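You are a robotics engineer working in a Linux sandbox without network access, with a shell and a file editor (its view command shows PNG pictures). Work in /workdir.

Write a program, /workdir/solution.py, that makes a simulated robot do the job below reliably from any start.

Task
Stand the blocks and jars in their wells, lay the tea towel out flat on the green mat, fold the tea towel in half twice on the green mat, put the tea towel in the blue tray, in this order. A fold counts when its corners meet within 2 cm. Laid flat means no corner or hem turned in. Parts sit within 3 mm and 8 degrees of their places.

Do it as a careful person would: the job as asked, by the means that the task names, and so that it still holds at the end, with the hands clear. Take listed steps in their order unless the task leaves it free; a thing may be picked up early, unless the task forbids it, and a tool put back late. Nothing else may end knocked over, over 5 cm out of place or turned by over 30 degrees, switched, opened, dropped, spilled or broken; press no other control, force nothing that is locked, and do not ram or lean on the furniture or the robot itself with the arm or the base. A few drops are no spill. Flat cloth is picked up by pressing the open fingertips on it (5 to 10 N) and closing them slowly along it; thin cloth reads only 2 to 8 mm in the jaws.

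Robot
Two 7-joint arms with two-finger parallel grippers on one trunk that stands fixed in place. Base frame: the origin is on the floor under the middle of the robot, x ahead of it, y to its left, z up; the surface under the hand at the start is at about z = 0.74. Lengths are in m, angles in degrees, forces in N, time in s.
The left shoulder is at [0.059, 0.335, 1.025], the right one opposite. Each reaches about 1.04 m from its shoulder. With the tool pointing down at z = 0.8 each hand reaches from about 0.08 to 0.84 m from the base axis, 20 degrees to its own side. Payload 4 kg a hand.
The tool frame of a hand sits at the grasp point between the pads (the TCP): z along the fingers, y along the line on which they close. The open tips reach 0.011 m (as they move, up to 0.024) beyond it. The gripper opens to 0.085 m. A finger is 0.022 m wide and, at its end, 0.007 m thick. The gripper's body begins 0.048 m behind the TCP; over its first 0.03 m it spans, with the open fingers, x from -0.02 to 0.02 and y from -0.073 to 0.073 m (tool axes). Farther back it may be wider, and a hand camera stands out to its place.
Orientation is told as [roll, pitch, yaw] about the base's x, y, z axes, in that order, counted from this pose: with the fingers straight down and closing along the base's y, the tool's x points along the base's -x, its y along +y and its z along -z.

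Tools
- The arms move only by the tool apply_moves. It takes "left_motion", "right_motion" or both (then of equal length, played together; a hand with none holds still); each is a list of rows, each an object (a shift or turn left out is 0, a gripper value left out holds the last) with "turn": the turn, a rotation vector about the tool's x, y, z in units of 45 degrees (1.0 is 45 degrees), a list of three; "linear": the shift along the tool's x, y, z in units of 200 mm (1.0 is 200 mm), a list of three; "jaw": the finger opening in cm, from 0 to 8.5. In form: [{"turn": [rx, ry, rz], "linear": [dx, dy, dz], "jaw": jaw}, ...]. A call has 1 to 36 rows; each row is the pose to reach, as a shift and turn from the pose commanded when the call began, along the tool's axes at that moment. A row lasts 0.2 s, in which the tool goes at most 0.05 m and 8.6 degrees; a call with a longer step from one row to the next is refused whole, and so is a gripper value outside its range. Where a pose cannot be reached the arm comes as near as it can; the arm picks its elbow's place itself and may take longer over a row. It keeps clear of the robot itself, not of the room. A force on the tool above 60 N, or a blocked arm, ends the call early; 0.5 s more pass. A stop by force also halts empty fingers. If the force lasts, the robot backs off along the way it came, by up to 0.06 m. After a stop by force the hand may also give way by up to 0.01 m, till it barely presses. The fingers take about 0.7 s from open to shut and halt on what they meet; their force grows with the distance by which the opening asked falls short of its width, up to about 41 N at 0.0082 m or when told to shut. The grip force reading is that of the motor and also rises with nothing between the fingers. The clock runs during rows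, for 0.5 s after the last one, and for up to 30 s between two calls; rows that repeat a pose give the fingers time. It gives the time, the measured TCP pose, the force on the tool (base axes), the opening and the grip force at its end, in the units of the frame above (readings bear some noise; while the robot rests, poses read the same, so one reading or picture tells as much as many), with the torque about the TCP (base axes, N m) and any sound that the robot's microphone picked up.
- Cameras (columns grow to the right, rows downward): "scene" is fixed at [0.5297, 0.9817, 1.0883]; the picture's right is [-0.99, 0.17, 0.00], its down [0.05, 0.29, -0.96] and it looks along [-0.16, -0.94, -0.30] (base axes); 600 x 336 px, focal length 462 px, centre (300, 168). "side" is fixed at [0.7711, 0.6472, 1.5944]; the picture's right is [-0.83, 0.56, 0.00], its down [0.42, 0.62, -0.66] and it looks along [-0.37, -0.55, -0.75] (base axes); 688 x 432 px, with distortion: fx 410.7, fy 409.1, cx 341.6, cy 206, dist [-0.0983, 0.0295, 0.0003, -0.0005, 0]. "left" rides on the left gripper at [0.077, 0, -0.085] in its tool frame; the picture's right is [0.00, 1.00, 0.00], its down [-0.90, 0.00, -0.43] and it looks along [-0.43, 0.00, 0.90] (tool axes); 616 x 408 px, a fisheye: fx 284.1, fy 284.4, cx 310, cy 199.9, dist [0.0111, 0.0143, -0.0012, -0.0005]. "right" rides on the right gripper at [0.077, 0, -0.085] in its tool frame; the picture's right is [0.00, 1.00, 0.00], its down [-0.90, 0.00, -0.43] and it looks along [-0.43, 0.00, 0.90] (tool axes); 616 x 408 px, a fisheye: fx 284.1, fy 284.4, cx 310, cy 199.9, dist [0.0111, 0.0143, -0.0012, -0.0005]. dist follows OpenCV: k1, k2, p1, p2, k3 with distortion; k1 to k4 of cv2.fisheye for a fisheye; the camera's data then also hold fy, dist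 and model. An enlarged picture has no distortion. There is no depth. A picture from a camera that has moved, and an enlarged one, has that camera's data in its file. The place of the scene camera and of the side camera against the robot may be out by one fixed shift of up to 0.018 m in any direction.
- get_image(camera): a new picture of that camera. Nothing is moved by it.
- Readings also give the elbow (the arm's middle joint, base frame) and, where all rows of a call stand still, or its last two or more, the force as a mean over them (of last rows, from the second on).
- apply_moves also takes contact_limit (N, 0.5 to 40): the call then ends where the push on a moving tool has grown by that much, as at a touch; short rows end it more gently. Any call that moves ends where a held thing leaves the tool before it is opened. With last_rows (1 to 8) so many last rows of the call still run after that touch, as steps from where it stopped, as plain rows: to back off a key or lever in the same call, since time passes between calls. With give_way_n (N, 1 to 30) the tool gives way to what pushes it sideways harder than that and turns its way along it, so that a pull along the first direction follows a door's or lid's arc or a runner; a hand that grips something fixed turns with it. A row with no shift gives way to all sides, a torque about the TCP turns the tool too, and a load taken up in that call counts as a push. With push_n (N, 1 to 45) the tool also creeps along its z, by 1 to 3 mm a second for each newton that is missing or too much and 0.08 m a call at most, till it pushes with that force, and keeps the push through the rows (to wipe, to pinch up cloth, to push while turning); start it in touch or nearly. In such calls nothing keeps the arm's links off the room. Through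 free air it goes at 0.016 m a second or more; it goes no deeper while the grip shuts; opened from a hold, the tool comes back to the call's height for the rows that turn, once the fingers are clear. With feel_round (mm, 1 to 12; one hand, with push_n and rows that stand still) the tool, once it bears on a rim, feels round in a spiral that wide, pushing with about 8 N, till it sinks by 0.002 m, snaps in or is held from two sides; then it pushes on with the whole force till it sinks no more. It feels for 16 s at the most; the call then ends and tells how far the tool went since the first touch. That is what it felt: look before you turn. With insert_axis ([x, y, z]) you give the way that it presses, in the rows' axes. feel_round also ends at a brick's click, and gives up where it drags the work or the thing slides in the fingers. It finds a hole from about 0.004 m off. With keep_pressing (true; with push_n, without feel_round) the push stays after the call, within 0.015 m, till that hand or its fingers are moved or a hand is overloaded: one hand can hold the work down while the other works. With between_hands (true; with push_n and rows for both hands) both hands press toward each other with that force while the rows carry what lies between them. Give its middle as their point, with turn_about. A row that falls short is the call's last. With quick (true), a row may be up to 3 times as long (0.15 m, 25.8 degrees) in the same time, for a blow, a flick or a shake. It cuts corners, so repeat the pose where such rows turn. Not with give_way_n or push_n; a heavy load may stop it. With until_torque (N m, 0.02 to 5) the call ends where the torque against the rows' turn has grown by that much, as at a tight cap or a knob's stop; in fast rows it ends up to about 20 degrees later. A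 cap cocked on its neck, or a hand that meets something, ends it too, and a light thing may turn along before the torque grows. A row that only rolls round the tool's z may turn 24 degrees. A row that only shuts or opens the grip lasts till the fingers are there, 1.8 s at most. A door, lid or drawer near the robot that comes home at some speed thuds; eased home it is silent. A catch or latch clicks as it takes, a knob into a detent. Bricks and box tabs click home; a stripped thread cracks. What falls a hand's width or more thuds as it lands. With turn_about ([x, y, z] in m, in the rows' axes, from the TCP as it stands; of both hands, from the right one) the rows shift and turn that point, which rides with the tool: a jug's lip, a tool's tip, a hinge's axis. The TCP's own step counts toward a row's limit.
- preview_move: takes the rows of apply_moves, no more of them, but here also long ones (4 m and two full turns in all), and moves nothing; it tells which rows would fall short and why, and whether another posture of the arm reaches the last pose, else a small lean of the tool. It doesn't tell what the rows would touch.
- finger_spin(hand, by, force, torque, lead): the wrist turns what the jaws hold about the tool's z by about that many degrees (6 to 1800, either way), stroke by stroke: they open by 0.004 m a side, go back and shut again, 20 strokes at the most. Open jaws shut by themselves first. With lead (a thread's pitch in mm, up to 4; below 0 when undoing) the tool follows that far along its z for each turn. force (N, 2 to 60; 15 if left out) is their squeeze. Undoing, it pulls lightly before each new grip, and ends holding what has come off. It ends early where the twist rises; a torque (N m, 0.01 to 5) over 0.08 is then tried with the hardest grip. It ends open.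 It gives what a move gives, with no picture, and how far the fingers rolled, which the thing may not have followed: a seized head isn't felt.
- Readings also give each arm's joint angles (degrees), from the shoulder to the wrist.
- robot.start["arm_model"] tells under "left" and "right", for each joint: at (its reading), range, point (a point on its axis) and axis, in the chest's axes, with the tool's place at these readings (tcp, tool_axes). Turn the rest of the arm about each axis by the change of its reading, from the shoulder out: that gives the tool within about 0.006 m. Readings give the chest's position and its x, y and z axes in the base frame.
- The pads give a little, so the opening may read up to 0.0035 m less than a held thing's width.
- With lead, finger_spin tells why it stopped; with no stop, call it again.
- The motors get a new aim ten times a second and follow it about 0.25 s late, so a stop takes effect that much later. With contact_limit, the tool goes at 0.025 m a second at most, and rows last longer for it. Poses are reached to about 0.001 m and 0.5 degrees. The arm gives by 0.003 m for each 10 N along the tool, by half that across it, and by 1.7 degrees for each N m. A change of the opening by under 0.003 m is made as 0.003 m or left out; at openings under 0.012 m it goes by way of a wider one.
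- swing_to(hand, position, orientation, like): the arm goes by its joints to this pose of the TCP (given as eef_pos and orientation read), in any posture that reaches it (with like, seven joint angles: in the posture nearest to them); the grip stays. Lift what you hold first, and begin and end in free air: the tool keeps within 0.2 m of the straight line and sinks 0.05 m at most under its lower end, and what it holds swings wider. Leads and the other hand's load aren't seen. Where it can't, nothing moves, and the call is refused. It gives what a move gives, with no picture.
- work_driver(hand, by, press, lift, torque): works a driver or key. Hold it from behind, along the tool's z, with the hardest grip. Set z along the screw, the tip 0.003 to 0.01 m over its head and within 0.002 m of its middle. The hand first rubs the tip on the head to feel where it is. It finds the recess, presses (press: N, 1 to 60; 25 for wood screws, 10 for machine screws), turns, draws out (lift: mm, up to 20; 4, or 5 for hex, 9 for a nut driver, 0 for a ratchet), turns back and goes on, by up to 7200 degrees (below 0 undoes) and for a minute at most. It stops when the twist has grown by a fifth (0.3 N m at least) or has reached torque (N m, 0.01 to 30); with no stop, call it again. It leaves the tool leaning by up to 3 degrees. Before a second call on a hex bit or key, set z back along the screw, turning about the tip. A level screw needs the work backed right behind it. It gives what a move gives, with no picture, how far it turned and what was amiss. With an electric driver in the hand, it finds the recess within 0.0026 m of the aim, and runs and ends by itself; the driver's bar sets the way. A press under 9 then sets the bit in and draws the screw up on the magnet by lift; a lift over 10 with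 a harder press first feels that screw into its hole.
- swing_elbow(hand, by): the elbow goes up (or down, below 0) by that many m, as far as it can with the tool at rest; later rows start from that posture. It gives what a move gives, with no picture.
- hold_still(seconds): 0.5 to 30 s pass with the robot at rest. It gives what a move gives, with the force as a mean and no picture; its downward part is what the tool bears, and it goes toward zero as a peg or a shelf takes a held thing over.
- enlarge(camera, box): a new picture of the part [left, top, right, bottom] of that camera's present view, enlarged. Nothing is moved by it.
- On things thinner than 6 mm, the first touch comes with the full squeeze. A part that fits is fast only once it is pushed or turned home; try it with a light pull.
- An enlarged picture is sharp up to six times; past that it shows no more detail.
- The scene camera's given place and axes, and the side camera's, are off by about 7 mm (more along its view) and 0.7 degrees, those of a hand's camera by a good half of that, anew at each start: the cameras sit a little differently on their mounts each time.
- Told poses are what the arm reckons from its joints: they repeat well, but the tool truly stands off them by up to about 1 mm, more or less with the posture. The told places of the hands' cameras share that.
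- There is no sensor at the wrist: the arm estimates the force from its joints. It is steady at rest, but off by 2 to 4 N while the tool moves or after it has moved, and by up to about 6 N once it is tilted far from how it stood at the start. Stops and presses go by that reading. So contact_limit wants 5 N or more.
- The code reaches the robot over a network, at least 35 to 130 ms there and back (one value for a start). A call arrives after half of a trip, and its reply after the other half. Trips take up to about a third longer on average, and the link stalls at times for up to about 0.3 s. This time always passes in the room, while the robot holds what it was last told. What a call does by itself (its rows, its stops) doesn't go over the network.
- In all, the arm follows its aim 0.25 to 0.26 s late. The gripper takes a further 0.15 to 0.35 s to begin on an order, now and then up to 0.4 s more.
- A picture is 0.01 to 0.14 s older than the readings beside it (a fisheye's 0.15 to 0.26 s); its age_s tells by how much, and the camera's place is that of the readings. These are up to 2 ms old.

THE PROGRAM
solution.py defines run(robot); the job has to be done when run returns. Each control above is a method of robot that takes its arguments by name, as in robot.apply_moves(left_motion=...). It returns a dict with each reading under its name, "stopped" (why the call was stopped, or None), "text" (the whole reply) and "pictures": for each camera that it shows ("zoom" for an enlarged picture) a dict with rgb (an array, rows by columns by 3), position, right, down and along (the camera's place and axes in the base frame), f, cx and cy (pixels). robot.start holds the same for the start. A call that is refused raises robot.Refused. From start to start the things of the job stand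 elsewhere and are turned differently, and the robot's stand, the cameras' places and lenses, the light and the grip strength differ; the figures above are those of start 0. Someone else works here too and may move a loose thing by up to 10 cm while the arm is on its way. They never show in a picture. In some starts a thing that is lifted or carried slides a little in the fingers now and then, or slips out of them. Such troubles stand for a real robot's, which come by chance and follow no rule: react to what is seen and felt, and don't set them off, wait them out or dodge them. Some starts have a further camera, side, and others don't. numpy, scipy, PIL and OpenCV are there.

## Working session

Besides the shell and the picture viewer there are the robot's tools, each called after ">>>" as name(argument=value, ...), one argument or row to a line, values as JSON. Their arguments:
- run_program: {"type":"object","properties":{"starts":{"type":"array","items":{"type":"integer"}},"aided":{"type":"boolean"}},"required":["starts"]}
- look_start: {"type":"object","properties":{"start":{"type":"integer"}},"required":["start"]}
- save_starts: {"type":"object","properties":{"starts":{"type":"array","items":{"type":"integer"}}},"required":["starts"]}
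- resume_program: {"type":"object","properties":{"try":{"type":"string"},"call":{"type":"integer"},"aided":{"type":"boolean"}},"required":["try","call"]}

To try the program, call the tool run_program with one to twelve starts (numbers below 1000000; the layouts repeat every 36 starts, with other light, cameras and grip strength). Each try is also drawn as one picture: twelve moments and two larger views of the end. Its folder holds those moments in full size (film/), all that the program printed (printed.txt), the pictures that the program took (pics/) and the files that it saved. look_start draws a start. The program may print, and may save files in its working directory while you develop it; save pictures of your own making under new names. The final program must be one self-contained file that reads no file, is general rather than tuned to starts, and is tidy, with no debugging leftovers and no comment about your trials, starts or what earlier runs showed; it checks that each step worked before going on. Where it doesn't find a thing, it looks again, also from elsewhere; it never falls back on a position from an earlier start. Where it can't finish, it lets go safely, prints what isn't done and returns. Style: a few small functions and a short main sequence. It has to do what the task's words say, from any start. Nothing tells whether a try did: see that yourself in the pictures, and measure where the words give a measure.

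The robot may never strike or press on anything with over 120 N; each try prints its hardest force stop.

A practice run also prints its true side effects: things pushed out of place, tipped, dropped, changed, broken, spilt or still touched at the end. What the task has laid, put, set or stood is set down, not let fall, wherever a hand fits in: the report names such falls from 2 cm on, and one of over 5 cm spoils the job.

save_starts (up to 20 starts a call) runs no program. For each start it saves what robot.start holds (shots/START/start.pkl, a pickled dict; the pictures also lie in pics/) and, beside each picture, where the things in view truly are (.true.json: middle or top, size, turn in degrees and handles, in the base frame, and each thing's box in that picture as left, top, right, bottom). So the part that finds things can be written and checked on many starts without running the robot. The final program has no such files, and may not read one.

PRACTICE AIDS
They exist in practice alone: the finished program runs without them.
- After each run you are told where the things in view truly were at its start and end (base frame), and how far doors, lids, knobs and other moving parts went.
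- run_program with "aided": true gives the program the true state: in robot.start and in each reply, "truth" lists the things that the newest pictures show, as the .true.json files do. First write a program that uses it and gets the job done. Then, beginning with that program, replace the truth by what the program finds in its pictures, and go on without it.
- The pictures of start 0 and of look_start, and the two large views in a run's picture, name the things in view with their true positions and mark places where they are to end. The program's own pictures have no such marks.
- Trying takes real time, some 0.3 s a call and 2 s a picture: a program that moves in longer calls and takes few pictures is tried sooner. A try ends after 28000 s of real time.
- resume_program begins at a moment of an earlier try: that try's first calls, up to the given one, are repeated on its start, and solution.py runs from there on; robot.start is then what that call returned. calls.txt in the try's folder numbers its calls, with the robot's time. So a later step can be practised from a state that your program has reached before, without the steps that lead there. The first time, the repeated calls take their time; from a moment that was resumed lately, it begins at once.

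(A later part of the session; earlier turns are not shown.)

```bash
cd /workdir; cat src/vision.py
```

```text
# ---------------------------------------------------------------- pictures

MAT_SIZE = np.array([0.37, 0.54])
MAT_COLOUR = np.array([95.0, 140.0, 116.0])
EDGE_FLOOR = 0.035


def sample(image, pixels):
    """The image's values at pixel positions (any shape, the last axis being column and row); 0 outside."""
    flat = np.asarray(pixels, np.float32).reshape(-1, 2)
    padded = np.concatenate([flat, np.zeros((1024 - len(flat) % 1024, 2), np.float32)]).reshape(-1, 1024, 2)
    values = cv2.remap(image, padded, None, cv2.INTER_LINEAR)
    return values.reshape((-1,) + image.shape[2:])[:len(flat)].reshape(np.shape(pixels)[:-1] + image.shape[2:])


def softened(errors, scale):
    """Errors for a least-squares fit in which those far over `scale` count for little."""
    return np.sign(errors) * scale * np.sqrt(np.log1p((errors / scale) ** 2))


def tints(rgb):
    """Red and blue against green, on a log scale and counted from the mat's colour."""
    level = np.log((rgb + 2.0) / (MAT_COLOUR + 2.0))
    return level[..., 0] - level[..., 1], level[..., 2] - level[..., 1]


def largest(mask):
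    labels, count = ndimage.label(mask)
    return labels == 1 + np.argmax(np.bincount(labels.ravel())[1:]) if count else mask


def opened(mask, size):
    disc = cv2.getStructuringElement(cv2.MORPH_ELLIPSE, (size, size))
    return cv2.morphologyEx(mask.astype(np.uint8), cv2.MORPH_OPEN, disc) > 0


def outline(mask):
    contours, _ = cv2.findContours(mask.astype(np.uint8), cv2.RETR_EXTERNAL, cv2.CHAIN_APPROX_NONE)
    return max(contours, key=len)[:, 0].astype(float)


def doubled(vectors):
    """Vectors with twice their angle and the square of their length, so that opposite ones agree."""
    x, y = np.moveaxis(vectors, -1, 0)
    return np.stack([x * x - y * y, 2 * x * y], -1)


class View:
    """An enlarged picture and its camera, corrected for how that truly sits on the hand."""

    def __init__(self, picture, mount=np.zeros(6), gain=np.ones(3), fingers=()):
        self.picture = picture
        self.rgb = picture["rgb"].astype(np.float32) * np.float32(gain)
        self.focus, self.middle = picture["f"], np.array([picture["cx"], picture["cy"]]) - 0.5
        self.remount(mount)
        self.clear = np.pad(np.ones(np.array(self.rgb.shape[:2]) - 8, np.float32), 4)
        for corners in fingers:
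            self.hide(corners)
        level = np.log(cv2.GaussianBlur(self.rgb, (0, 0), 1.0) + 8.0)
        self.slopes = np.dstack(np.gradient(level, axis=(1, 0)))
        self.fields = {}

    def hide(self, points):
        """Marks what lies behind the points' hull as not to be seen."""
        cv2.fillConvexPoly(self.clear, cv2.convexHull(np.int32(self.project(points).clip(-5000, 5000))), 0.0)

    def edges(self, blur):
        """The picture's edges as doubled normals, all of about the same strength, spread over some pixels."""
        if blur not in self.fields:
            slopes = np.stack([self.slopes[..., :3], self.slopes[..., 3:]], -1)
            power = (slopes ** 2).sum((2, 3))
            field = doubled(slopes).sum(2) / (EDGE_FLOOR ** 2 + 0.5 * (power + cv2.dilate(power, np.ones((3, 3)))))[..., None]
            self.fields[blur] = cv2.GaussianBlur(field, (0, 0), blur) * np.hypot(1, blur / 1.5)
        return self.fields[blur]

    def rings(self, radius):
        """For each pixel, how much of a circle of that radius round it is an edge."""
        span = np.arange(-int(radius) - 3, int(radius) + 4)
        edges = self.edges(round(max(radius / 4, 3)) / 2)
        offsets = np.dstack(np.meshgrid(span, span))
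        distance = np.linalg.norm(offsets, axis=2, keepdims=True) + 1e-6
        ring = np.exp(-(distance - radius) ** 2)
        kernel = np.float32(doubled(offsets / distance) * ring / ring.sum())
        return sum(cv2.filter2D(edges[..., k], -1, kernel[..., k]) for k in (0, 1))

    def pixels_at(self, points):
        """Pixels to the metre at the points' distance."""
        return self.focus / np.maximum((points - self.origin) @ self.axes[:, 2], 0.02)

    def remount(self, mount):
        told = np.column_stack([self.picture[key] for key in ("right", "down", "along")])
        self.axes, self.origin = told @ turn(mount[:3]), self.picture["position"] + told @ mount[3:]

    def project(self, points):
        local = (points - self.origin) @ self.axes
        return local[..., :2] / np.maximum(local[..., 2:], 1e-3) * self.focus + self.middle

    def on_level(self, pixels, z):
        """Where the rays through the pixels meet the level z."""
        rays = np.insert((pixels - self.middle) / self.focus, 2, 1.0, axis=-1) @ self.axes.T
        return self.origin + rays * (z - self.origin[2]) / np.minimum(rays[..., 2:], -1e-3)


def green_patch(view):
    """The mat's pixels in a picture that is not yet colour-balanced."""
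    red, green, blue = np.moveaxis(cv2.GaussianBlur(view.rgb, (0, 0), 1.5), -1, 0)
    return largest(opened((green > 1.15 * red) & (green > 1.04 * blue) & (green > 35), 5))


def mat_border(view):
    """Pixel positions, to a fraction, where the mat borders on the bare table."""
    smooth = cv2.GaussianBlur(view.rgb, (0, 0), 1.0)
    redness = smooth[..., 0] - 0.96 * smooth[..., 1]
    slope = np.dstack(np.gradient(redness)[::-1])
    points = outline(largest(opened(redness < 0, 5) & (tints(smooth)[1] < 0.2)))[::3]
    for _ in range(2):
        rise = sample(slope, points)
        points = points - np.clip(rise * (sample(redness, points) / (1 + (rise ** 2).sum(1)))[:, None], -1, 1)
    beyond = sample(smooth, points + 4 * rise / (1e-3 + np.linalg.norm(rise, axis=1, keepdims=True)))
    red, blue = tints(beyond)
    return points[(np.abs(red - 0.56) < 0.12) & (blue < 0) & (beyond[:, 1] > 80)]


def fit_mount(views, mat, doubt):
    """The camera's offset on its hand, and the mat's place within `doubt`, that make all views agree on the mat."""
    borders = [mat_border(view) for view in views]
    guess = np.array([0.0] * 6 + [*mat.middle, mat.turn])
    leeway = np.array([0.008] * 3 + [0.005] * 3 + [doubt, doubt, 200 * doubt])

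    def gaps(values):
        for view, border in zip(views, borders):
            view.remount(values[:6])
            local = (view.on_level(border, TABLE_Z) - at(values[6:8], 0)) @ about_z(values[8])
            yield (np.abs(local[:, :2]) - MAT_SIZE / 2).max(1)

    def misfit(values, scale):
        return np.concatenate([softened(gap, scale) / 0.004 for gap in gaps(values)] + [(values - guess) / leeway])

    values = guess
    for scale in (0.01, 0.002, 0.001):
        values = least_squares(misfit, values, args=(scale,), x_scale=leeway).x
    log('CAL', np.degrees(values[:3]), values[3:], np.median(np.abs(np.concatenate(list(gaps(values))))))
    return values[:6], Frame(values[6:8], values[8])


class TopView:
    """A picture laid out on a level: one pixel to the millimetre, columns along x and rows along y."""

    def __init__(self, view, middle, size, z=TABLE_Z + 0.002):
        self.corner = np.asarray(middle)[:2] - np.asarray(size) / 2
        columns, rows = (np.arange(int(side * 1000)) for side in size)
        self.xy = self.place(np.dstack(np.meshgrid(columns, rows)))
        self.rgb = sample(view.rgb, view.project(np.insert(self.xy, 2, z, axis=2)))

    def place(self, pixels):
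        return self.corner + np.asarray(pixels) / 1000

    def read(self, image, xy):
        return sample(image.astype(np.float32), (np.asarray(xy) - self.corner) * 1000)


@dataclass
class Frame:
    """The middle of something that lies on the table, and how it is turned."""
    middle: np.ndarray
    turn: float = 0.0

    @property
    def ahead(self):
        return direction(self.turn)

    @property
    def left(self):
        return direction(self.turn + 90)

    def place(self, ahead=0.0, left=0.0):
        return self.middle + ahead * self.ahead + left * self.left

    def local(self, xy):
        return (xy - self.middle) @ np.column_stack([self.ahead, self.left])


class Eye:
    """The camera on a hand."""

    def __init__(self, arms, hand):
        self.arms, self.hand, self.mount, self.gain = arms, hand, np.zeros(6), np.ones(3)
        self.lens, tool = arms.robot.start["pictures"][hand], arms.pose(hand)
        self.place = tool.axes.T @ (self.lens["position"] - tool.pos)
        self.axes = tool.axes.T @ np.column_stack([self.lens[key] for key in ("right", "down", "along")])

    def picture(self, target, half_angle):
        """An enlarged view round a point, from where the hand is."""
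        tool = self.arms.pose(self.hand)
        ray = self.axes.T @ (tool.axes.T @ (target - tool.pos) - self.place)
        pixel = [self.lens["cx"], self.lens["cy"]] + self.lens["f"] * np.arccos(unit(ray)[2]) * unit(ray[:2])
        size, reach = np.array(self.lens["rgb"].shape[1::-1]), self.lens["f"] * np.radians(half_angle)
        box = [*np.clip(pixel - reach, 0, size - 40), *np.clip(pixel + reach, 40, size)]
        picture = self.arms.robot.enlarge(camera=self.hand, box=[int(side) for side in box])["pictures"]["zoom"]
        return View(picture, self.mount, self.gain, hand_boxes(tool, self.arms.width(self.hand))[:4])

    def look(self, target, yaw, distance, half_angle, slant=12.0):
        """Brings the camera to that distance from a point, `slant` degrees off the vertical, and takes a view."""
        lens = target + distance * at(-direction(yaw) * np.sin(np.radians(slant)), np.cos(np.radians(slant)))
        pose = Pose(lens, easy_yaw(self.hand, lens, yaw, 360), jaw=WIDE)
        self.arms.travel(self.hand, reachable(self.hand, pose.moved(-pose.axes @ self.place)))
        return self.picture(target, half_angle)

    def find_mat(self, spots):
        """Looks at one spot after another till the whole mat shows, and balances the colours on it."""
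        spots = [np.array(spot) for spot in spots]
        for _ in range(6):
            view = self.look(at(spots.pop(0), TABLE_Z), -180, 0.42, 42)
            patch = green_patch(view)
            if patch.sum() > 2000:
                rim = view.on_level(outline(patch), TABLE_Z)[:, :2]
                middle, size, angle = cv2.minAreaRect(np.float32(rim * 1000))
                if np.abs(np.sort(size) / 1000 - MAT_SIZE).max() < 0.04:
                    self.gain = MAT_COLOUR / np.median(view.rgb[patch], axis=0)
                    return Frame(np.array(middle) / 1000, wrap(angle, 90))
                spots.insert(0, np.array(middle) / 1000)
            if not spots:
                break
        raise Trouble("the green mat was not found")

    def calibrate(self, mat, doubt, stations):
        """Learns how the camera truly sits from views of the mat; returns the mat as they show it."""
        views = [self.look(at(mat.place(ahead, left), TABLE_Z), yaw, distance, 38, 18)
                 for ahead, left, yaw, distance in stations]
        self.mount, mat = fit_mount(views, mat, doubt)
        return mat


PARKED = {"left": Pose(np.array([0.45, 0.55, 0.97]), -180.0), "right": Pose(np.array([0.45, -0.40, 0.97]), -180.0)}
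STATIONS = {"left": ((0, 0, -180, 0.40), (0, -0.08, -270, 0.36), (0.13, 0.22, -270, 0.25), (0.13, 0.22, -180, 0.25),
                     (0.13, 0.22, -90, 0.25), (0, 0.08, -90, 0.36), (0.05, 0.1, 0, 0.38)),
            "right": ((0, -0.04, -180, 0.38), (0, -0.1, -90, 0.34))}


def park(arms, hand):
    if np.linalg.norm(arms.pose(hand).pos - PARKED[hand].pos) > 0.02:
        arms.travel(hand, PARKED[hand])


def set_up_eyes(arms):
    """Both hand cameras, calibrated on the mat, and the mat."""
    eyes = {hand: Eye(arms, hand) for hand in HANDS}
    park(arms, "right")
    mat = eyes["left"].calibrate(eyes["left"].find_mat([(0.5, 0.1), (0.45, 0.4), (0.45, -0.15)]), 0.02, STATIONS["left"])
    park(arms, "left")
    eyes["right"].find_mat([mat.middle, mat.place(0, -0.1)])
    eyes["right"].calibrate(mat, 0.00002, STATIONS["right"])
    park(arms, "right")
    return eyes, mat
```

```bash
cd /workdir; cat src/seeing.py
```

```text
# ---------------------------------------------------------------- seeing the parts

RUBBER, BASE_HEIGHT, HEAD_HEIGHT, HEAD_RADIUS = 0.0028, 0.015, 0.032, 0.008
KNOB = ((0.0063, 0.017), (0.0063, 0.0225), (0.008, 0.0265), (0.008, 0.032), (0.008, 0.037), (0.0072, 0.039), (0.005, 0.04))
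JAR_RADIUS, LID_HEIGHT, JAR_HEIGHT = 0.012, 0.0325, 0.042
HOLDER_SIZE, HOLDER_TOP, WELL_DEPTH, PLAY = np.array([0.15, 0.16]), 0.767, 0.011, 0.0008
BOARD_SIZE, BOARD_TOP, BOARD_OFFSET = np.array([0.345, 0.19]), 0.749, np.array([-0.085, 0.0])


def regular(sides, inradius):
    """A regular polygon with one side square to -x, counter-clockwise."""
    angles = 180 + (np.arange(sides) + 0.5) * 360 / sides
    return direction(angles).T * inradius / np.cos(np.pi / sides)


def oblong(length, width):
    return regular(4, 0.5) * [length, width]


def wall_normals(polygon):
    return -np.array([left_of(unit(b - a)) for a, b in zip(polygon, np.roll(polygon, -1, axis=0))])


def prism(polygon, bottom, top):
    """The faces of an upright prism, each as its outward normal and its offset."""
    walls = [(*normal, 0, normal @ corner) for normal, corner in zip(wall_normals(polygon), polygon)]
    return np.array(walls + [(0, 0, 1, top), (0, 0, -1, -bottom)])


def rim_edges(polygon, z, facing, spacing=0.004):
    """Samples along a level polygon: point, tangent and the normals of the two faces that meet there."""
    for a, b in zip(polygon, np.roll(polygon, -1, axis=0)):
        count, along = max(1, round(np.linalg.norm(b - a) / spacing)), unit(b - a)
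        wall = at(-left_of(along), 0)
        for share in (np.arange(count) + 0.5) / count:
            yield at(a + (b - a) * share, z), at(along, 0), wall, facing * UP if facing else wall


def corner_edges(polygon, heights):
    for before, corner, after in zip(np.roll(polygon, 1, axis=0), polygon, np.roll(polygon, -1, axis=0)):
        for z in heights:
            yield at(corner, z), UP, at(-left_of(unit(corner - before)), 0), at(-left_of(unit(after - corner)), 0)


def turned_surface(profile):
    """Samples of a surface of revolution. They have no tangent and count where they are seen edge-on."""
    for a, b in zip(np.array(profile), np.array(profile[1:])):
        (radius, z), (outward, upward) = (a + b) / 2, -left_of(unit(b - a))
        for radial in direction(np.arange(0, 360, 20)).T:
            yield at(radius * radial, z), np.zeros(3), at(outward * radial, upward), at(outward * radial, upward)


class Model:
    """A thing in its own frame: the prisms that it fills, and samples of the edges that it shows."""

    def __init__(self, solids, *edges):
        self.solids, self.samples = solids, np.array([edge for group in edges for edge in group])
        self.points, self.tangents, self.normals = self.samples[:, 0], self.samples[:, 1], self.samples[:, 2:]
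        self.smooth = ~self.tangents.any(1)

    def above(self, height):
        return Model(self.solids, self.samples[self.points[:, 2] > height])

    def sighted(self, view, turns, places):
        """For many poses at once, the samples that the view shows: pose, sample, pixel and the edge's normal."""
        rays = np.einsum("mji,mj->mi", turns, view.origin - places)[:, None] - self.points
        facing = np.einsum("mni,nki->mnk", rays, self.normals).max(2) / np.linalg.norm(rays[:, :1], axis=2)
        pose, index = np.nonzero(np.where(self.smooth, np.abs(facing) < 0.17, facing > 0.05))
        across = np.where(self.smooth[index, None], self.normals[index, 0], np.cross(self.tangents[index], rays[pose, index]))
        pixels = view.project(np.einsum("kij,kj->ki", turns[pose], self.points[index]) + places[pose])
        normals = np.einsum("kij,kj->ki", turns[pose], across) @ view.axes[:, :2]
        shown = sample(view.clear, pixels) > 0.5
        normals /= 1e-12 + np.linalg.norm(normals, axis=1, keepdims=True)
        return pose[shown], index[shown], pixels[shown], normals[shown]

    def support(self, views, turns, places, blur):
        """How well, from 0 to 1, the views' edges bear out each of many poses, give or take `blur` metres."""
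        total, count = np.zeros(len(places)), np.full(len(places), 10.0)
        for view in views:
            pose, _, pixels, normals = self.sighted(view, turns, places)
            edges = view.edges(max(0.6, round(blur * view.pixels_at(places[0]) * 2) / 2))
            total += np.bincount(pose, (sample(edges, pixels) * doubled(normals)).sum(1), len(places))
            count += np.bincount(pose, minlength=len(places))
        return total / count

    def matches(self, view, axes, place, reach):
        """Samples with the picture's strongest edge within `reach` pixels across: point, pixel, normal, weight."""
        _, index, pixels, normals = self.sighted(view, axes[None], place[None])
        steps = np.linspace(-reach, reach, 21)
        slopes = sample(view.slopes, pixels[:, None] + steps[:, None] * normals[:, None]).reshape(-1, 21, 2, 3)
        strength = np.linalg.norm(np.einsum("nsdc,nd->nsc", slopes, normals), axis=2)
        peaks = (strength[:, 1:-1] >= strength[:, :-2]) & (strength[:, 1:-1] > strength[:, 2:])
        best = 1 + np.argmax(peaks * np.sqrt(strength[:, 1:-1]) * (1 - 0.6 * (steps[1:-1] / reach) ** 2), axis=1)
        rows = np.arange(len(best))
        before, top, after = (strength[rows, best + k] for k in (-1, 0, 1))
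        offset = steps[best] + reach / 20 * np.clip((after - before) / np.maximum(2 * top - before - after, 1e-9), -1, 1)
        weight = peaks.any(1) * top ** 2 / (EDGE_FLOOR ** 2 + (slopes[rows, best] ** 2).sum((1, 2)))
        return self.points[index], pixels + offset[:, None] * normals, normals, weight

    def misfits(self, views, axes, place, reach):
        """A function that gives, for a pose near this one, the distances in pixels to the matching edges."""
        found = [self.matches(view, axes, place, reach * view.pixels_at(place)) for view in views]
        return lambda axes, place: np.concatenate([
            weight * softened(((view.project(points @ axes.T + place) - pixels) * normals).sum(1), 0.2 * reach * view.pixels_at(place))
            for view, (points, pixels, normals, weight) in zip(views, found)])


@dataclass
class Kind:
    """A kind of part: its foot, the turn after which it looks the same, and its wells in the holder's frame."""
    name: str
    foot: np.ndarray
    period: float
    wells: tuple

    def __post_init__(self):
        self.is_jar = len(self.wells) > 1
        if self.is_jar:
            self.handle_height, self.handle_width = JAR_HEIGHT - 0.009, 2 * JAR_RADIUS
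            self.model = Model([prism(self.foot, 0, JAR_HEIGHT)], rim_edges(self.foot, 0, -1),
                               rim_edges(self.foot, LID_HEIGHT, 0), rim_edges(self.foot * 0.96, JAR_HEIGHT, 1),
                               turned_surface([(JAR_RADIUS, z) for z in np.linspace(0, LID_HEIGHT, 6)]))
        else:
            self.handle_height, self.handle_width = HEAD_HEIGHT, 2 * HEAD_RADIUS
            walls = corner_edges(self.foot, (0.007, 0.012)) if self.period > 30 else turned_surface(
                [(0.017, z) for z in (0.002, 0.008, BASE_HEIGHT)])
            self.model = Model([prism(self.foot, 0, BASE_HEIGHT), prism(regular(8, HEAD_RADIUS), BASE_HEIGHT, 0.04)],
                               rim_edges(self.foot, 0, -1), rim_edges(self.foot, RUBBER, 0),
                               rim_edges(self.foot, BASE_HEIGHT, 1), walls, turned_surface(KNOB))


KINDS = (Kind("oblong block", oblong(0.042, 0.020), 180, ((-0.042, -0.052),)),
         Kind("square block", regular(4, 0.015), 90, ((-0.048, 0.0),)),
         Kind("round block", regular(16, 0.0167), 22.5, ((-0.048, 0.052),)),
         Kind("six-sided block", regular(6, 0.016), 60, ((0.002, -0.008),)),
         Kind("three-sided block", regular(3, 0.0115), 120, ((-0.0035, 0.045),)),
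         Kind("ink jar", regular(12, JAR_RADIUS), 30, ((0.05, 0.03), (0.05, -0.035))))
WELLS = [(kind, well) for kind in KINDS for well in kind.wells]


def well_rim(kind, well):
    both = wall_normals(kind.foot) + np.roll(wall_normals(kind.foot), 1, axis=0)
    return kind.foot + well + 2 * PLAY * both / (both ** 2).sum(1, keepdims=True)


def holder_model(wells):
    """The holder with these wells empty, on its board between the board's corner stops, on the table."""
    solids = [prism(oblong(*HOLDER_SIZE), -1, 0), prism(oblong(*HOLDER_SIZE + 0.018), -1, -0.01),
              prism(oblong(*BOARD_SIZE) + BOARD_OFFSET, -1, BOARD_TOP - HOLDER_TOP),
              prism(oblong(3, 3), -1, TABLE_Z - HOLDER_TOP)]
    return Model(solids, rim_edges(oblong(*HOLDER_SIZE), 0, 1, 0.008),
                 *(rim_edges(well_rim(kind, well)[::-1], 0, 1) for kind, well in wells))


@dataclass
class Thing:
    """A part, or the holder, as it stands: `place` is the middle of a part's foot or of the holder's top."""
    model: Model
    axes: np.ndarray
    place: np.ndarray
    kind: Kind = None

    @property
    def tilt(self):
        return np.degrees(np.arccos(np.clip(self.axes[2, 2], -1, 1)))

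    @property
    def middle(self):
        return self.point(0.015 * UP)

    def point(self, local):
        return self.place + np.asarray(local) @ self.axes.T

    def local(self, points):
        return (points - self.place) @ self.axes

    def gap_to(self, points):
        """About how far the points lie outside it."""
        local = self.local(points)
        return np.min([(local @ faces[:, :3].T - faces[:, 3]).max(-1) for faces in self.model.solids], axis=0)

    def score(self, views):
        return self.model.support(views, self.axes[None], self.place[None], 0.0003)[0]

    def changes(self, amounts, frame):
        """Axes and places after shifts and turns along the frame's axes; the turns are about a block's head."""
        axes, pivot = turn(amounts[..., 3:] @ frame.T) @ self.axes, UP * HEAD_HEIGHT * (self.kind is not None)
        return axes, self.point(pivot) + amounts[..., :3] @ frame.T - axes @ pivot

    def searched(self, views, leeway, frame=np.eye(3)):
        """The pose, within about the leeway of three shifts and three turns, that the views bear out best."""
        random, best = np.random.default_rng(0), np.zeros((1, 6))
        for spread, blur in ((1.0, 0.0015), (0.5, 0.001), (0.25, 0.0006)):
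            trials = np.vstack([best, best[random.integers(len(best), size=300)] + random.normal(size=(300, 6)) * spread])
            scores = self.model.support(views, *self.changes(trials * leeway, frame), blur)
            best = trials[np.argsort(0.005 * (trials ** 2).sum(1) - scores)[:8]]
        return Thing(self.model, *self.changes(best[0] * leeway, frame), self.kind)

    def fitted(self, views, leeway, frame=np.eye(3), reaches=(0.003, 0.002, 0.001, 0.001)):
        """The pose nearby, within the leeway of three shifts and three turns, at which the edges fit the views best."""
        leeway, change = np.array(leeway), np.zeros(6)
        for reach in reaches:
            misfits = self.model.misfits(views, *self.changes(change, frame), reach)
            change = least_squares(lambda change: np.concatenate([misfits(*self.changes(change, frame)), change / leeway]),
                                   change, x_scale=np.minimum(leeway, [0.001] * 3 + [0.05] * 3), max_nfev=8).x
        return Thing(self.model, *self.changes(change, frame), self.kind)


LOOSE = (0.004, 0.004, 0.004, 0.3, 0.3, 0.3)
SLIDING = (0.004, 0.004, 0.00002, 0.0002, 0.0002, 0.3)


def holder_in(view, middle):
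    """The holder, found by its reddish top and the pattern of its wells, or None."""
    top = TopView(view, middle, (0.6, 0.6), HOLDER_TOP)
    red, blue = tints(cv2.GaussianBlur(top.rgb, (0, 0), 1.5))
    labels, _ = ndimage.label(opened((red > 0.65) & (red < 1.1) & (red + blue > 0.55), 5))
    options = []
    for patch in (labels == label for label in 1 + np.flatnonzero(np.bincount(labels.ravel())[1:] > 5000)):
        middle, size, angle = cv2.minAreaRect(np.float32(top.place(outline(patch)) * 1000))
        options += [Thing(holder_model(WELLS), about_z(angle + quarter), at(np.array(middle) / 1000, HOLDER_TOP))
                    .searched([view], (0.006, 0.006, 0, 0, 0, 0.04)).fitted([view], SLIDING)
                    for quarter in range(0, 360, 90) if max(size) < 230]
    holder = max(options, key=lambda option: option.score([view]), default=None)
    return holder if holder and holder.score([view]) > 0.3 else None


def peaks_in(values, grid, apart, count):
    """The grid points of the highest values that lie some way apart."""
    values, grid = values.ravel().copy(), grid.reshape(-1, 3)
    for _ in range(count):
        best = grid[np.argmax(values)]
        yield best, values.max()
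        values[np.linalg.norm(grid - best, axis=1) < apart] = -np.inf


def orange_in(view):
    red, blue = tints(view.rgb)
    return np.float32(red - blue > 1.55)


def seeds(views, middle, size):
    """Likely places of the blocks' heads, which look round from all sides, and of the jars' orange bodies."""
    sides = [np.arange(-side / 2, side / 2, 0.002) for side in size]
    grid = np.stack(np.meshgrid(*sides, np.arange(0.007, 0.064, 0.004)), -1) + at(middle, TABLE_Z)
    roundness, colour, count = np.zeros((3,) + grid.shape[:-1])
    for view in views:
        pixels, radius = view.project(grid), HEAD_RADIUS * view.pixels_at(grid)
        shown, radii = sample(view.clear, pixels), np.geomspace(*np.percentile(radius, [2, 98]), 5)
        nearest = np.abs(radius[..., None] - radii).argmin(-1)
        for i, ring in enumerate(radii):
            roundness += shown * (nearest == i) * sample(view.rings(ring), pixels)
        colour += shown * sample(cv2.GaussianBlur(orange_in(view), (0, 0), 0.7 * radii[2]), pixels)
        count += shown
    count = np.maximum(count, 0.7 * len(views))
    many = round(40 * size[0])
    return list(peaks_in(roundness / count, grid, 0.015, many)), list(peaks_in(colour / count, grid, 0.03, many // 3))


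def trial_turns(period):
    """Turns that cover the ways in which a part with this period may stand or lie."""
    leans = [tilt * direction(way) for tilt in (0, 12, 24, 36, 50, 65, 78, 90, 102)
             for way in np.linspace(0, 360, max(1, round(28 * np.sin(np.radians(tilt)))), endpoint=False)]
    spins = np.array([about_z(spin) for spin in (np.arange(0, period, 12) if period > 30 else [0])])
    return np.concatenate([leaning(lean) @ spins for lean in leans])


def gaps_below(points, holder):
    """How far each set of points floats over what lies beneath it; in a well it may lie lower."""
    over_wells = (np.abs(holder.local(points.mean(-2))[..., :2]) < HOLDER_SIZE / 2).all(-1)
    gaps = holder.gap_to(points).min(-1)
    return np.clip(0, gaps, gaps + WELL_DEPTH * over_wells)


def best_pose(kind, seed, views, holder):
    """The pose of a part of this kind, with its head or its body near the seed, that the views bear out best."""
    random, pivot = np.random.default_rng(0), UP * (0.016 if kind.is_jar else HEAD_HEIGHT)
    turns = trial_turns(kind.period)
    middles = np.tile(seed, (len(turns), 1))
    for spread, keep, brood in ((1.0, 12, 20), (0.6, 6, 25), (0.3, 3, 30), (0.0, 1, 1)):
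        gaps = gaps_below((kind.model.points[::3] - pivot) @ turns.transpose(0, 2, 1) + middles[:, None], holder)
        if kind.is_jar and spread == 1:
            middles, gaps = middles - gaps[:, None] * UP, 0 * gaps
        near = np.argsort(np.abs(gaps))[:max(40, (np.abs(gaps) < 0.006).sum())]
        turns, middles = turns[near], middles[near]
        scores = kind.model.support(views, turns, middles - turns @ pivot, 0.0006 + 0.0009 * spread)
        best = np.repeat(np.argsort(15 * np.abs(gaps[near]) - scores)[:keep], brood)
        noise = random.normal(size=(len(best), 6)) * spread * (np.arange(len(best)) % brood > 0)[:, None]
        turns, middles = turn(0.09 * noise[:, :3]) @ turns[best], middles[best] + 0.0015 * noise[:, 3:]
    part = Thing(kind.model, turns[0], middles[0] - turns[0] @ pivot, kind)
    return (lid_end_up(part, views) if kind.is_jar else part).fitted(views, LOOSE, reaches=(0.002, 0.001))


def end_for_end(jar):
    return replace(jar, axes=jar.axes @ FINGERS_DOWN, place=jar.point(JAR_HEIGHT * UP))


def lid_end_up(jar, views):
    """The jar, turned end for end if its orange shows at the wrong end."""
    wrong = 0.0
    for view, end in product(views, (1, -1)):
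        sight = unit(jar.local(view.origin))
        aside, cap = at(unit(sight[:2]), 0), JAR_HEIGHT * UP * (end > 0)
        orange = sample(orange_in(view), view.project(jar.point([cap, cap - 0.004 * end * UP + JAR_RADIUS * aside])))
        wrong += end * (orange - 0.4) @ [max(end * sight[2], 0), sight @ aside]
    return end_for_end(jar) if wrong > 0 else jar


def parts_in(views, holder, middle, size, kinds, known):
    """The parts of the given kinds (one may be listed twice) that the views show in a region, besides the known ones."""
    heads, bodies = ([seed for seed, strength in found if strength > least
                      and all(part.gap_to(seed) > 0.004 for part in known)]
                     for found, least in zip(seeds(views, middle, size), (0.08, 0.25)))
    found = [best_pose(kind, seed, views, holder) for kind in {kind.name: kind for kind in kinds}.values()
             for seed in (bodies if kind.is_jar else heads)]
    parts, wanted = [], [kind.name for kind in kinds]
    for part in sorted(found, key=lambda part: -part.score(views)):
        free = all(np.linalg.norm(part.middle - other.middle) > 0.018 for other in parts + known)
        if part.kind.name in wanted and free and part.score(views) > 0.22:
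            wanted.remove(part.kind.name)
            parts.append(part)
    return parts
```

```bash
cd /workdir; cat src/parts.py
```

```text
# ---------------------------------------------------------------- handling the parts

HAND = "left"
CARRY_Z = 0.865
PITCHES = [0] + [way * pitch for pitch in (10, 20, 30, 45, 55, 65, 90, 110) for way in (1, -1)]
PAD_SPOTS = ((0, 0.012), (0, 0.008), (0.004, 0.007), (-0.004, 0.007), (0.0055, 0.0055), (-0.0055, 0.0055))
BOX_BLEND = np.array([np.kron(np.kron([1 - a, a], [1 - b, b]), [1 - c, c]) for a, b, c in product(np.linspace(0, 1, 6), repeat=3)])
FIRM, SLIPPED = (0.001, 0.001, 0.0001, 0.002, 0.003, 0.05), (0.003, 0.001, 0.003, 0.01, 0.12, 0.1)
SLIDES = ((0, FIRM), (0, SLIPPED), (0.006, SLIPPED), (0.013, SLIPPED))
SEARCH_SPOTS = ((-0.16, 0), (-0.16, 0), (-0.17, -0.13), (-0.17, 0.13), (0, 0), (-0.02, -0.17), (-0.02, 0.17), (0.15, 0))


@dataclass
class Grip:
    """The tool's axes and point in the frame of the part that it holds."""
    kind: Kind
    axes: np.ndarray
    point: np.ndarray

    @staticmethod
    def between(pose, part):
        return Grip(part.kind, part.axes.T @ pose.axes, part.local(pose.pos))

    @property
    def opening(self):
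        return self.kind.handle_width + 0.016

    def pose_on(self, part):
        pose = pose_from(part.point(self.point), part.axes @ self.axes, 0.0)
        return replace(pose, yaw=easy_yaw(HAND, pose.pos, pose.yaw, 360))

    def part_in(self, pose):
        axes = pose.axes @ self.axes.T
        return Thing(self.kind.model, axes, pose.pos - axes @ self.point, self.kind)

    def strain(self, part, obstacles):
        """How awkward this grip on the part is for the arm and how tight for the hand; infinite if it is no good."""
        pose = self.pose_on(part)
        margin = min(arm_margin(HAND, pose), arm_margin(HAND, replace(pose, pos=at(pose.pos, CARRY_Z))))
        wrist = abs(posture(HAND, pose)[1][6]) + np.linalg.norm(pose.lean)
        if margin < 0 or wrist > 150:
            return np.inf
        hand = (BOX_BLEND @ hand_boxes(pose, self.opening)).reshape(-1, 3)
        room = min(thing.gap_to(hand).min() for thing in [part, *obstacles])
        return np.inf if room < 0.0025 else 3000 * max(0.006 - room, 0) + max(10 - margin, 0) + 0.05 * wrist


def grips_on(part, pitches):
    """Ways to hold a part by its head or its lid, each with how far it is from the best hold."""
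    kind = part.kind
    for spin, pitch, (aside, depth) in product(heading(part.axes[2]) + np.arange(0, 360, 15), pitches, PAD_SPOTS):
        axes = about_z(spin) @ FINGERS_DOWN @ turn(np.radians([0, pitch, 0]))
        point = kind.handle_height * UP - axes @ [aside, 0, tip_reach(kind.handle_width) - depth]
        yield abs(pitch) + 3000 * (abs(aside) + 0.012 - depth), Grip(kind, axes, point)


def best_move(part, goals, most_pitch, obstacles):
    """The easiest grip that takes the part to one of the goals, and that goal; None if there is none."""
    best, least = None, np.inf
    for cost, grip in sorted(grips_on(part, [pitch for pitch in PITCHES if abs(pitch) <= most_pitch]), key=lambda pair: pair[0]):
        if cost < least:
            cost += grip.strain(part, obstacles)
        for goal in goals:
            if cost < least and cost + grip.strain(goal, obstacles) < least:
                best, least = (grip, goal), cost + grip.strain(goal, obstacles)
    return best


def raised(thing, height):
    return replace(thing, place=thing.place + height * UP)


class PartsWork:
    def __init__(self, arms, eye, mat):
        self.arms, self.eye, self.mat = arms, eye, mat
        self.holder = self.find_holder(mat)
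        self.filled, self.loose, self.grip = [], [], None

    @property
    def empty(self):
        return [(kind, well) for kind, well in WELLS if well not in [well for _, well in self.filled]]

    @property
    def seated(self):
        return [self.seat(kind, well) for kind, well in self.filled]

    def seat(self, kind, well, spin=0.0):
        return Thing(kind.model, self.holder.axes @ about_z(spin), self.holder.point(at(well, -WELL_DEPTH)), kind)

    def views(self, target, distance, half_angle, yaws=(-90, -180, -270)):
        """Views of a point from several sides, beginning with the side that the hand is nearest to."""
        yaws = yaws[::-1] if self.arms.yaw[HAND] < np.mean(yaws) else yaws
        return [self.eye.look(target, yaw, distance, half_angle, 21) for yaw in yaws]

    def find_holder(self, mat):
        for ahead, left in ((0.05, 0.38), (-0.1, 0.38), (0.15, 0.45)):
            spot = at(mat.place(ahead, left), HOLDER_TOP)
            holder = holder_in(self.eye.look(spot, -180, 0.3, 32, 18), spot)
            if holder:
                return holder.fitted(self.views(holder.place, 0.24, 27), SLIDING)
        raise Trouble("the holder was not found")

    def survey(self, spot):
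        target = self.holder.point(at(spot, 0))
        views = self.views(target, 0.29, 33, (0, -90, -180, -270))
        self.loose = parts_in(views, self.holder, target, (0.28, 0.34), [kind for kind, _ in self.empty], self.seated)
        dbg_parts(self, 'survey', self.loose, views)

    def inspect(self, place):
        """The part near a place, from close by."""
        for _ in range(2):
            views = self.views(place, 0.245, 16)
            parts = parts_in(views, self.holder, place, (0.09, 0.09), [kind for kind, _ in self.empty], self.seated)
            part = min(parts, key=lambda part: np.linalg.norm(part.middle - place), default=None)
            if part is None or np.linalg.norm(part.middle - place) < 0.02:
                break
            place = part.middle
        if part is None or part.score(views) < 0.28:
            dbg_parts(self, 'none', parts, views)
            raise Trouble("a part is not where it was seen")
        part = part.fitted(views, LOOSE, reaches=(0.001, 0.001))
        dbg_parts(self, 'loose', [part], views)
        if part.tilt < 4:
            part = replace(part, axes=about_z(heading(part.axes[:, 0])))
        gap = gaps_below(part.point(part.model.points), self.holder)
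        return raised(part, -np.clip(gap, -0.003, 0.003)).fitted(views, SLIDING, reaches=(0.002, 0.001))

    def spare_spot(self):
        """A free place on the board or the mat, at a distance at which the hand can lean well."""
        spots = [self.holder.point([x, y, BOARD_TOP - HOLDER_TOP]) for x in (-0.15, -0.2) for y in (0, 0.04, -0.04)]
        spots = [spot for spot in spots if all(np.linalg.norm(part.middle - spot) > 0.065 for part in self.loose)]
        return min([*spots, at(self.mat.place(0.15, 0.225), TABLE_Z)],
                   key=lambda spot: abs(np.linalg.norm((spot - SHOULDER[HAND])[:2]) - 0.55))

    def plan(self, part, is_on_its_lid):
        """A grip and a goal: the well if that can be done in one go, or else a handier pose on a spare spot."""
        def laid(axes):
            goal = Thing(kind.model, axes, spot, kind)
            return raised(goal, spot[2] - goal.point(kind.model.points)[:, 2].min())

        def options():
            if is_on_its_lid:
                yield [laid(leaning(90 * direction(way)) @ about_z(spin)) for way, spin in product(range(0, 360, 45), repeat=2)], 65
            else:
                yield from ((seats, 30), (standing, 65))
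                turned = (laid(about_z(way - heading(part.axes[:, 2])) @ part.axes) for way in (90, -90, 135, -135, 45, -45, 180))
                yield from (([goal], 110) for goal in turned if best_move(goal, standing, 65, obstacles))

        kind, spot, obstacles = part.kind, self.spare_spot(), [self.holder, *self.loose, *self.seated]
        well = next(well for other, well in self.empty if other is kind)
        seats = [self.seat(kind, well, spin) for spin in np.arange(0, 360, kind.period)]
        standing = [laid(about_z(spin)) for spin in range(0, 360, 30)]
        for goals, most_pitch in options():
            move = best_move(part, goals, most_pitch, obstacles)
            if move:
                log('PLAN', kind.name, most_pitch, *[(round(p.yaw), p.lean.round().tolist()) for p in (move[0].pose_on(part), move[0].pose_on(move[1]))])
                return *move, well if goals is seats else None
        raise Trouble(f"no way was found to move the {kind.name}")

    @property
    def held(self):
        return self.grip.part_in(self.arms.pose(HAND))

    def pick(self, part):
        pose = replace(self.grip.pose_on(part), jaw=self.grip.opening)
        self.arms.travel(HAND, pose.moved(-0.035 * pose.axes[:, 2]))
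        view = self.eye.picture(part.middle, 18)
        part = part.fitted([view], (0.001, 0.001, 0.0002, 0.002, 0.002, 0.03), reaches=(0.002, 0.001))
        dbg_parts(self, 'hover', [part], [view])
        if part.score([view]) < 0.25:
            raise Trouble(f"the {part.kind.name} has moved")
        pose = self.grip.pose_on(part)
        self.arms.go({HAND: pose.moved(-0.025 * pose.axes[:, 2])})
        self.arms.go({HAND: pose}, step=0.005, contact_limit=8)
        self.arms.set_jaws({HAND: 0.0})
        if abs(self.arms.width(HAND) - part.kind.handle_width) > 0.003:
            raise Trouble(f"the {part.kind.name} is not in the fingers")
        self.grip = Grip.between(self.arms.pose(HAND), part)

    def carry(self, goal):
        """Takes the held part up, across and down to a pose."""
        here, there = self.arms.pose(HAND), self.grip.pose_on(goal)
        across = [here.toward(there, share) for share in np.linspace(0, 1, 5)]
        self.arms.go({HAND: [reachable(HAND, replace(pose, pos=at(pose.pos, CARRY_Z))) for pose in across] + [there]}, step=0.025)

    def regard(self):
        """Sees how the part now sits in the fingers, in which it may have slid; gives the view."""
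        tool, held = self.arms.pose(HAND), self.held
        view = self.eye.picture(held.place, 24)
        seen = [raised(held, -sag).searched([view], leeway, tool.axes).fitted([view], leeway, tool.axes, (0.001, 0.0006))
                for sag, leeway in SLIDES]
        log('slides', *[part.score([view]) for part in seen])
        best = max(seen, key=lambda part: part.score([view]) + 0.04 * (part is seen[0]))
        dbg_parts(self, 'held', [best], [view], held)
        if best.score([view]) < 0.2:
            raise Trouble(f"the {held.kind.name} is out of place in the fingers")
        self.grip = Grip.between(tool, best)
        return view

    def refit_holder(self, view):
        for part in [self.held, *self.seated]:
            view.hide(part.point(part.model.points * 1.1))
        was = self.holder
        self.holder = replace(self.holder, model=holder_model(self.empty)).fitted([view], SLIDING, reaches=(0.002, 0.001, 0.0006))
        log('holder', (self.holder.place - was.place) * 1000, heading(self.holder.axes[:, 0]), self.holder.score([view]))

    def lower(self, goal, height):
        """Lowers the held part from that height till it bears on something."""
        self.arms.go({HAND: self.grip.pose_on(raised(goal, height + 0.008))})
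        if not self.arms.move({HAND: self.grip.pose_on(raised(goal, height))}, step=0.004, contact_limit=7):
            self.arms.move({HAND: self.grip.pose_on(raised(goal, -0.005))}, step=0.0015, contact_limit=6)
        log('lowered', (self.held.place - goal.place) * 1000, self.arms.force(HAND))

    def insert(self, goal, well):
        kind, spin = goal.kind, heading((self.holder.axes.T @ goal.axes)[:, 0])
        self.carry(raised(goal, WELL_DEPTH + 0.018))
        for _ in range(3):
            self.refit_holder(self.regard())
            goal = self.seat(kind, well, spin)
            self.lower(goal, WELL_DEPTH + 0.003)
            if 0.004 < self.held.place[2] - goal.place[2] < WELL_DEPTH + 0.004:
                here = self.arms.pose(HAND)
                self.arms.play({HAND: [here] * 2}, push_n=8, feel_round=3, insert_axis=(here.axes.T @ -UP).tolist())
            log('felt', (self.held.place - goal.place) * 1000)
            if self.held.place[2] - goal.place[2] < 0.004:
                return self.filled.append((kind, well))
            self.arms.go({HAND: self.grip.pose_on(raised(goal, WELL_DEPTH + 0.018))}, step=0.01)
        raise Trouble(f"the {kind.name} does not go into its well")

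    def set_down(self, goal):
        self.carry(raised(goal, 0.02))
        self.regard()
        self.lower(goal, 0.008)

    def let_go(self):
        self.arms.move({HAND: self.arms.pose(HAND).moved(0.001 * UP)})
        self.arms.set_jaws({HAND: self.grip.opening})
        here = self.arms.pose(HAND)
        self.arms.go({HAND: here.moved(-0.03 * here.axes[:, 2])}, step=0.015)

    def put_back(self, part):
        """After a mishap, sets what is still in the fingers down where it came from."""
        if self.arms.width(HAND) > 0.005 and self.arms.reading[HAND + "_grip_force"] > 10:
            self.carry(raised(part, 0.02))
            self.lower(part, 0.012)
        self.let_go()

    def put_away(self, place):
        """Takes the part near a place to its well, by way of the board if it has to be turned first."""
        for _ in range(4):
            part = self.inspect(place)
            is_on_its_lid = part.kind.is_jar and part.tilt > 150
            part = end_for_end(part) if is_on_its_lid else part
            self.grip, goal, well = self.plan(part, is_on_its_lid)
            try:
                self.pick(part)
                self.insert(goal, well) if well else self.set_down(goal)
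            except Trouble:
                self.put_back(part)
                raise
            self.let_go()
            if well:
                return
            place = goal.middle

    def check_wells(self):
        """Keeps as filled the wells in which their parts are seen to sit."""
        views = self.views(self.holder.place, 0.25, 24)
        self.holder = replace(self.holder, model=holder_model([])).fitted(views, SLIDING)
        for kind, well in list(self.filled):
            seat = replace(self.seat(kind, well), model=kind.model.above(WELL_DEPTH + 0.002))
            seen = seat.fitted(views, LOOSE)
            seen = lid_end_up(seen, views) if kind.is_jar else seen
            log('WELL', kind.name, (seen.place - seat.place) * 1000, seen.tilt, seen.score(views))
            if seen.score(views) < 0.2 or np.linalg.norm(seen.place - seat.place) > 0.004 or seen.tilt > 8:
                self.filled.remove((kind, well))
        dbg_parts(self, 'wells', self.seated, views)

    def fill_wells(self):
        spots = list(SEARCH_SPOTS) * 2
        while spots:
            self.survey(spots.pop(0))
            self.loose.sort(key=lambda part: (part.tilt > 45, -part.place[0]))
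            while self.loose:
                try:
                    self.put_away(self.loose.pop(0).middle)
                except Trouble as trouble:
                    print(f"Trying again: {trouble}.")
                    log('TROUBLE', trouble)
            if not self.empty:
                self.check_wells()
            if not self.empty:
                return
        raise Trouble("not in a well: " + ", ".join(kind.name for kind, _ in self.empty))
```

```bash
cd /workdir; cat src/e12.py; grep -l "def zig" -r runs/03*/ src 2>/dev/null; ls runs/030*; cat /tmp/z.py; cat /tmp/w.py | head -40; cat mont.py; cat tl.sh
```

```text
import re
RUN=int(os.path.basename(os.getcwd())[:3])
START=int(os.getcwd().split('start')[-1])
TABLE={33:dict(push=4,steps=16,w=0.055,i=0.016,ic=0.016,b=0.003),34:dict(push=5,steps=20,w=0.07,i=0.013,ic=0.008,b=0.003),35:dict(push=5,steps=13,w=0.042,i=0.011,ic=0.006,b=0.003),36:dict(push=5,steps=24,w=0.084,i=0.02,ic=0.012,b=0.003)}
VAR=TABLE[RUN]
def mid(self,towel):
    middle, line = towel.frame(); near = left_of(line); pinches={}; cs='left' if self.mat.middle[1]<0.1 else 'right'
    for hand, yaw in (("left", -90), ("right", -270)):
        spot = towel.edge(middle, SIDE[hand] * line) - VAR['ic' if hand==cs else 'i'] * SIDE[hand] * line
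        probe=spot-0.015*SIDE[hand]*line
        spot = spot+((towel.edge(probe, near) + towel.edge(probe, -near)) / 2-probe) - VAR['b'] * near
        pinches[hand] = Pinch(spot, near, yaw, width=VAR['w'])
    self.touch_down(pinches)
    self.work_fingers(pinches, (1,1, *np.linspace(1, 0, VAR['steps'] + 1), 0), VAR['push'])
    if self.arms.reading['stopped']: log('STOP'); self.work_fingers(pinches, np.linspace(self.arms.width('left')/VAR['w'], 0, VAR['steps']), VAR['push'])
    log('widths', self.arms.width('left'), self.arms.width('right')); dbg_truth(self,'pinched')
    self.rise(0.17); dbg_truth(self,'hang')
    cv2.imwrite('s.jpg',self.arms.robot.enlarge(camera='scene',box=[200,60,480,260])['pictures']['zoom']['rgb'][...,::-1])
    end = self.mat.place(-0.11, np.clip(-self.mat.middle[1], -0.05, 0.05))
    self.drape(end, -self.mat.ahead, self.mat.left, 0.145, 0.23); dbg_truth(self,'down')
    self.release()
def run(robot):
    log(VAR)
    try:
        arms,eyes,mat=resumed(robot,'028_start%d'%START)
        w=TowelWork.__new__(TowelWork); w.arms,w.eyes,w.mat,w.bed,w.square=arms,eyes,mat,mat,{}
        t=eval(re.search(r'TRAY (\[.*?\]) (\S+)',open('/workdir/runs/028_start%d/log.txt'%START).read()).expand(r'(\1,\2)')); w.tray=Frame(np.array(t[0]),t[1])
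        towel=w.survey(); mid(w,towel); w.survey().is_folded_to((0.228,0.158))
    except Exception as e:
        import traceback; log(traceback.format_exc()[-700:])
runs/030_start143/solution.py
calls.txt
film
film.png
g_left.jpg
g_right.jpg
h_left.jpg
h_right.jpg
log.txt
pics
printed.txt
solution.py
t005.jpg
t035.jpg
import sys,re; sys.path[:0]=['/workdir','/tmp']
from lib import *
def setup(r):
    L=open(r+'/log.txt').read(); cals=re.findall(r'CAL (\[.*?\]) (\[.*?\])',L); M=[np.r_[np.radians(eval(a)),eval(b)[:3]] for a,b in cals]; b=eval(cals[0][1]); mat=Frame(np.array(b[3:5]),b[5])
    Z=sorted(glob.glob(r+'/pics/*zoom.png')); gain=balanced(pic(Z[0])); gain=(gain.rgb.mean((0,1))/gain.picture['rgb'].mean((0,1)))
    ns=[int(x) for x in re.findall(r'^# (\d+) enlarge',L,re.M)]
    return L,M,mat,gain,dict(zip(ns,Z))
def view_at(r,n,h=0):
    L,M,mat,gain,Z=setup(r); return View(pic(Z[n]),M[h],gain),mat
def truth_at(r,n):
    L=open(r+'/log.txt').read(); m=re.search(r'SEE %d area.*\nTOWEL (\[\[.*?\]\])'%n,L); return np.array(eval(m[1].replace(' ',',')))/1000
if __name__=='__main__':
    ims=[]
    for a in sys.argv[1:]:
        r,s,n=a.split(':'); r=f'runs/{r}_start{s}'; v,mat=view_at(r,int(n)); C=truth_at(r,int(n))
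        for c in C:
            g=np.dstack(np.meshgrid(np.linspace(.06,-.06,360),np.linspace(.06,-.06,360)))[...,::-1]+c[:2]
            im=bgr(sample(v.rgb,v.project(np.insert(g,2,0.742,axis=2)))); cv2.circle(im,(180,180),3,(255,0,0),-1); cv2.putText(im,f'{s}:{n} z{c[2]*1000:.0f}',(5,20),0,.6,(0,255,255),2); ims.append(im)
    mont(ims,8,'v/m.png',240)
from z import *
def crops(r,p,lo,hi,size=0.05):
    L,M,mat,gain,Z=setup(r); ims=[]
    for n,f in Z.items():
        if lo<=n<=hi:
            v=View(pic(f),M[0],gain); c=v.project(np.array(p)); s=v.pixels_at(np.array(p))*size; H,W=v.rgb.shape[:2]
            if -s/2<c[0]<W+s/2 and -s/2<c[1]<H+s/2:
                g=np.dstack(np.meshgrid(np.linspace(-s,s,240),np.linspace(-s,s,240)))+c
                im=bgr(sample(v.rgb,g)); cv2.putText(im,f'{r[-3:]}:{n}',(5,20),0,.6,(0,255,255),2); ims.append(im)
    return ims
if __name__=='__main__':
    mont(crops('runs/026_start114',[0.341,0.483,0.769],38,165)+crops('runs/026_start140',[0.341,0.568,0.769],38,165),10,'v/m.png',190)
import sys, cv2, numpy as np
def mont(ims,n,fn,w=None):
    ims=[cv2.imread(i) if isinstance(i,str) else i for i in ims]
    ims=[cv2.cvtColor(i,cv2.COLOR_GRAY2BGR) if i.ndim==2 else i for i in ims]
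    if w: ims=[cv2.resize(i,(w,int(i.shape[0]*w/i.shape[1])),interpolation=cv2.INTER_AREA) for i in ims]
    H=max(i.shape[0] for i in ims);W=max(i.shape[1] for i in ims)
    ims=[cv2.copyMakeBorder(i,0,H-i.shape[0],0,W-i.shape[1],0) for i in ims]
    while len(ims)%n: ims.append(np.zeros_like(ims[0]))
    cv2.imwrite(fn,np.vstack([np.hstack(ims[i:i+n]) for i in range(0,len(ims),n)]))
if __name__=='__main__':
    mont(sys.argv[4:],int(sys.argv[2]),sys.argv[1],int(sys.argv[3]))
#!/bin/bash
# towel logs of run number $1
cd /workdir; date
for R in runs/$1_*; do echo "--- $R"; grep -v "^#" $R/log.txt | grep -v "${2:-ZZZ}" | cut -c1-200; grep "short\|REFUSED\|force" $R/log.txt | sed 's/F\[[^]]*\]//g' | cut -c1-330; done
```

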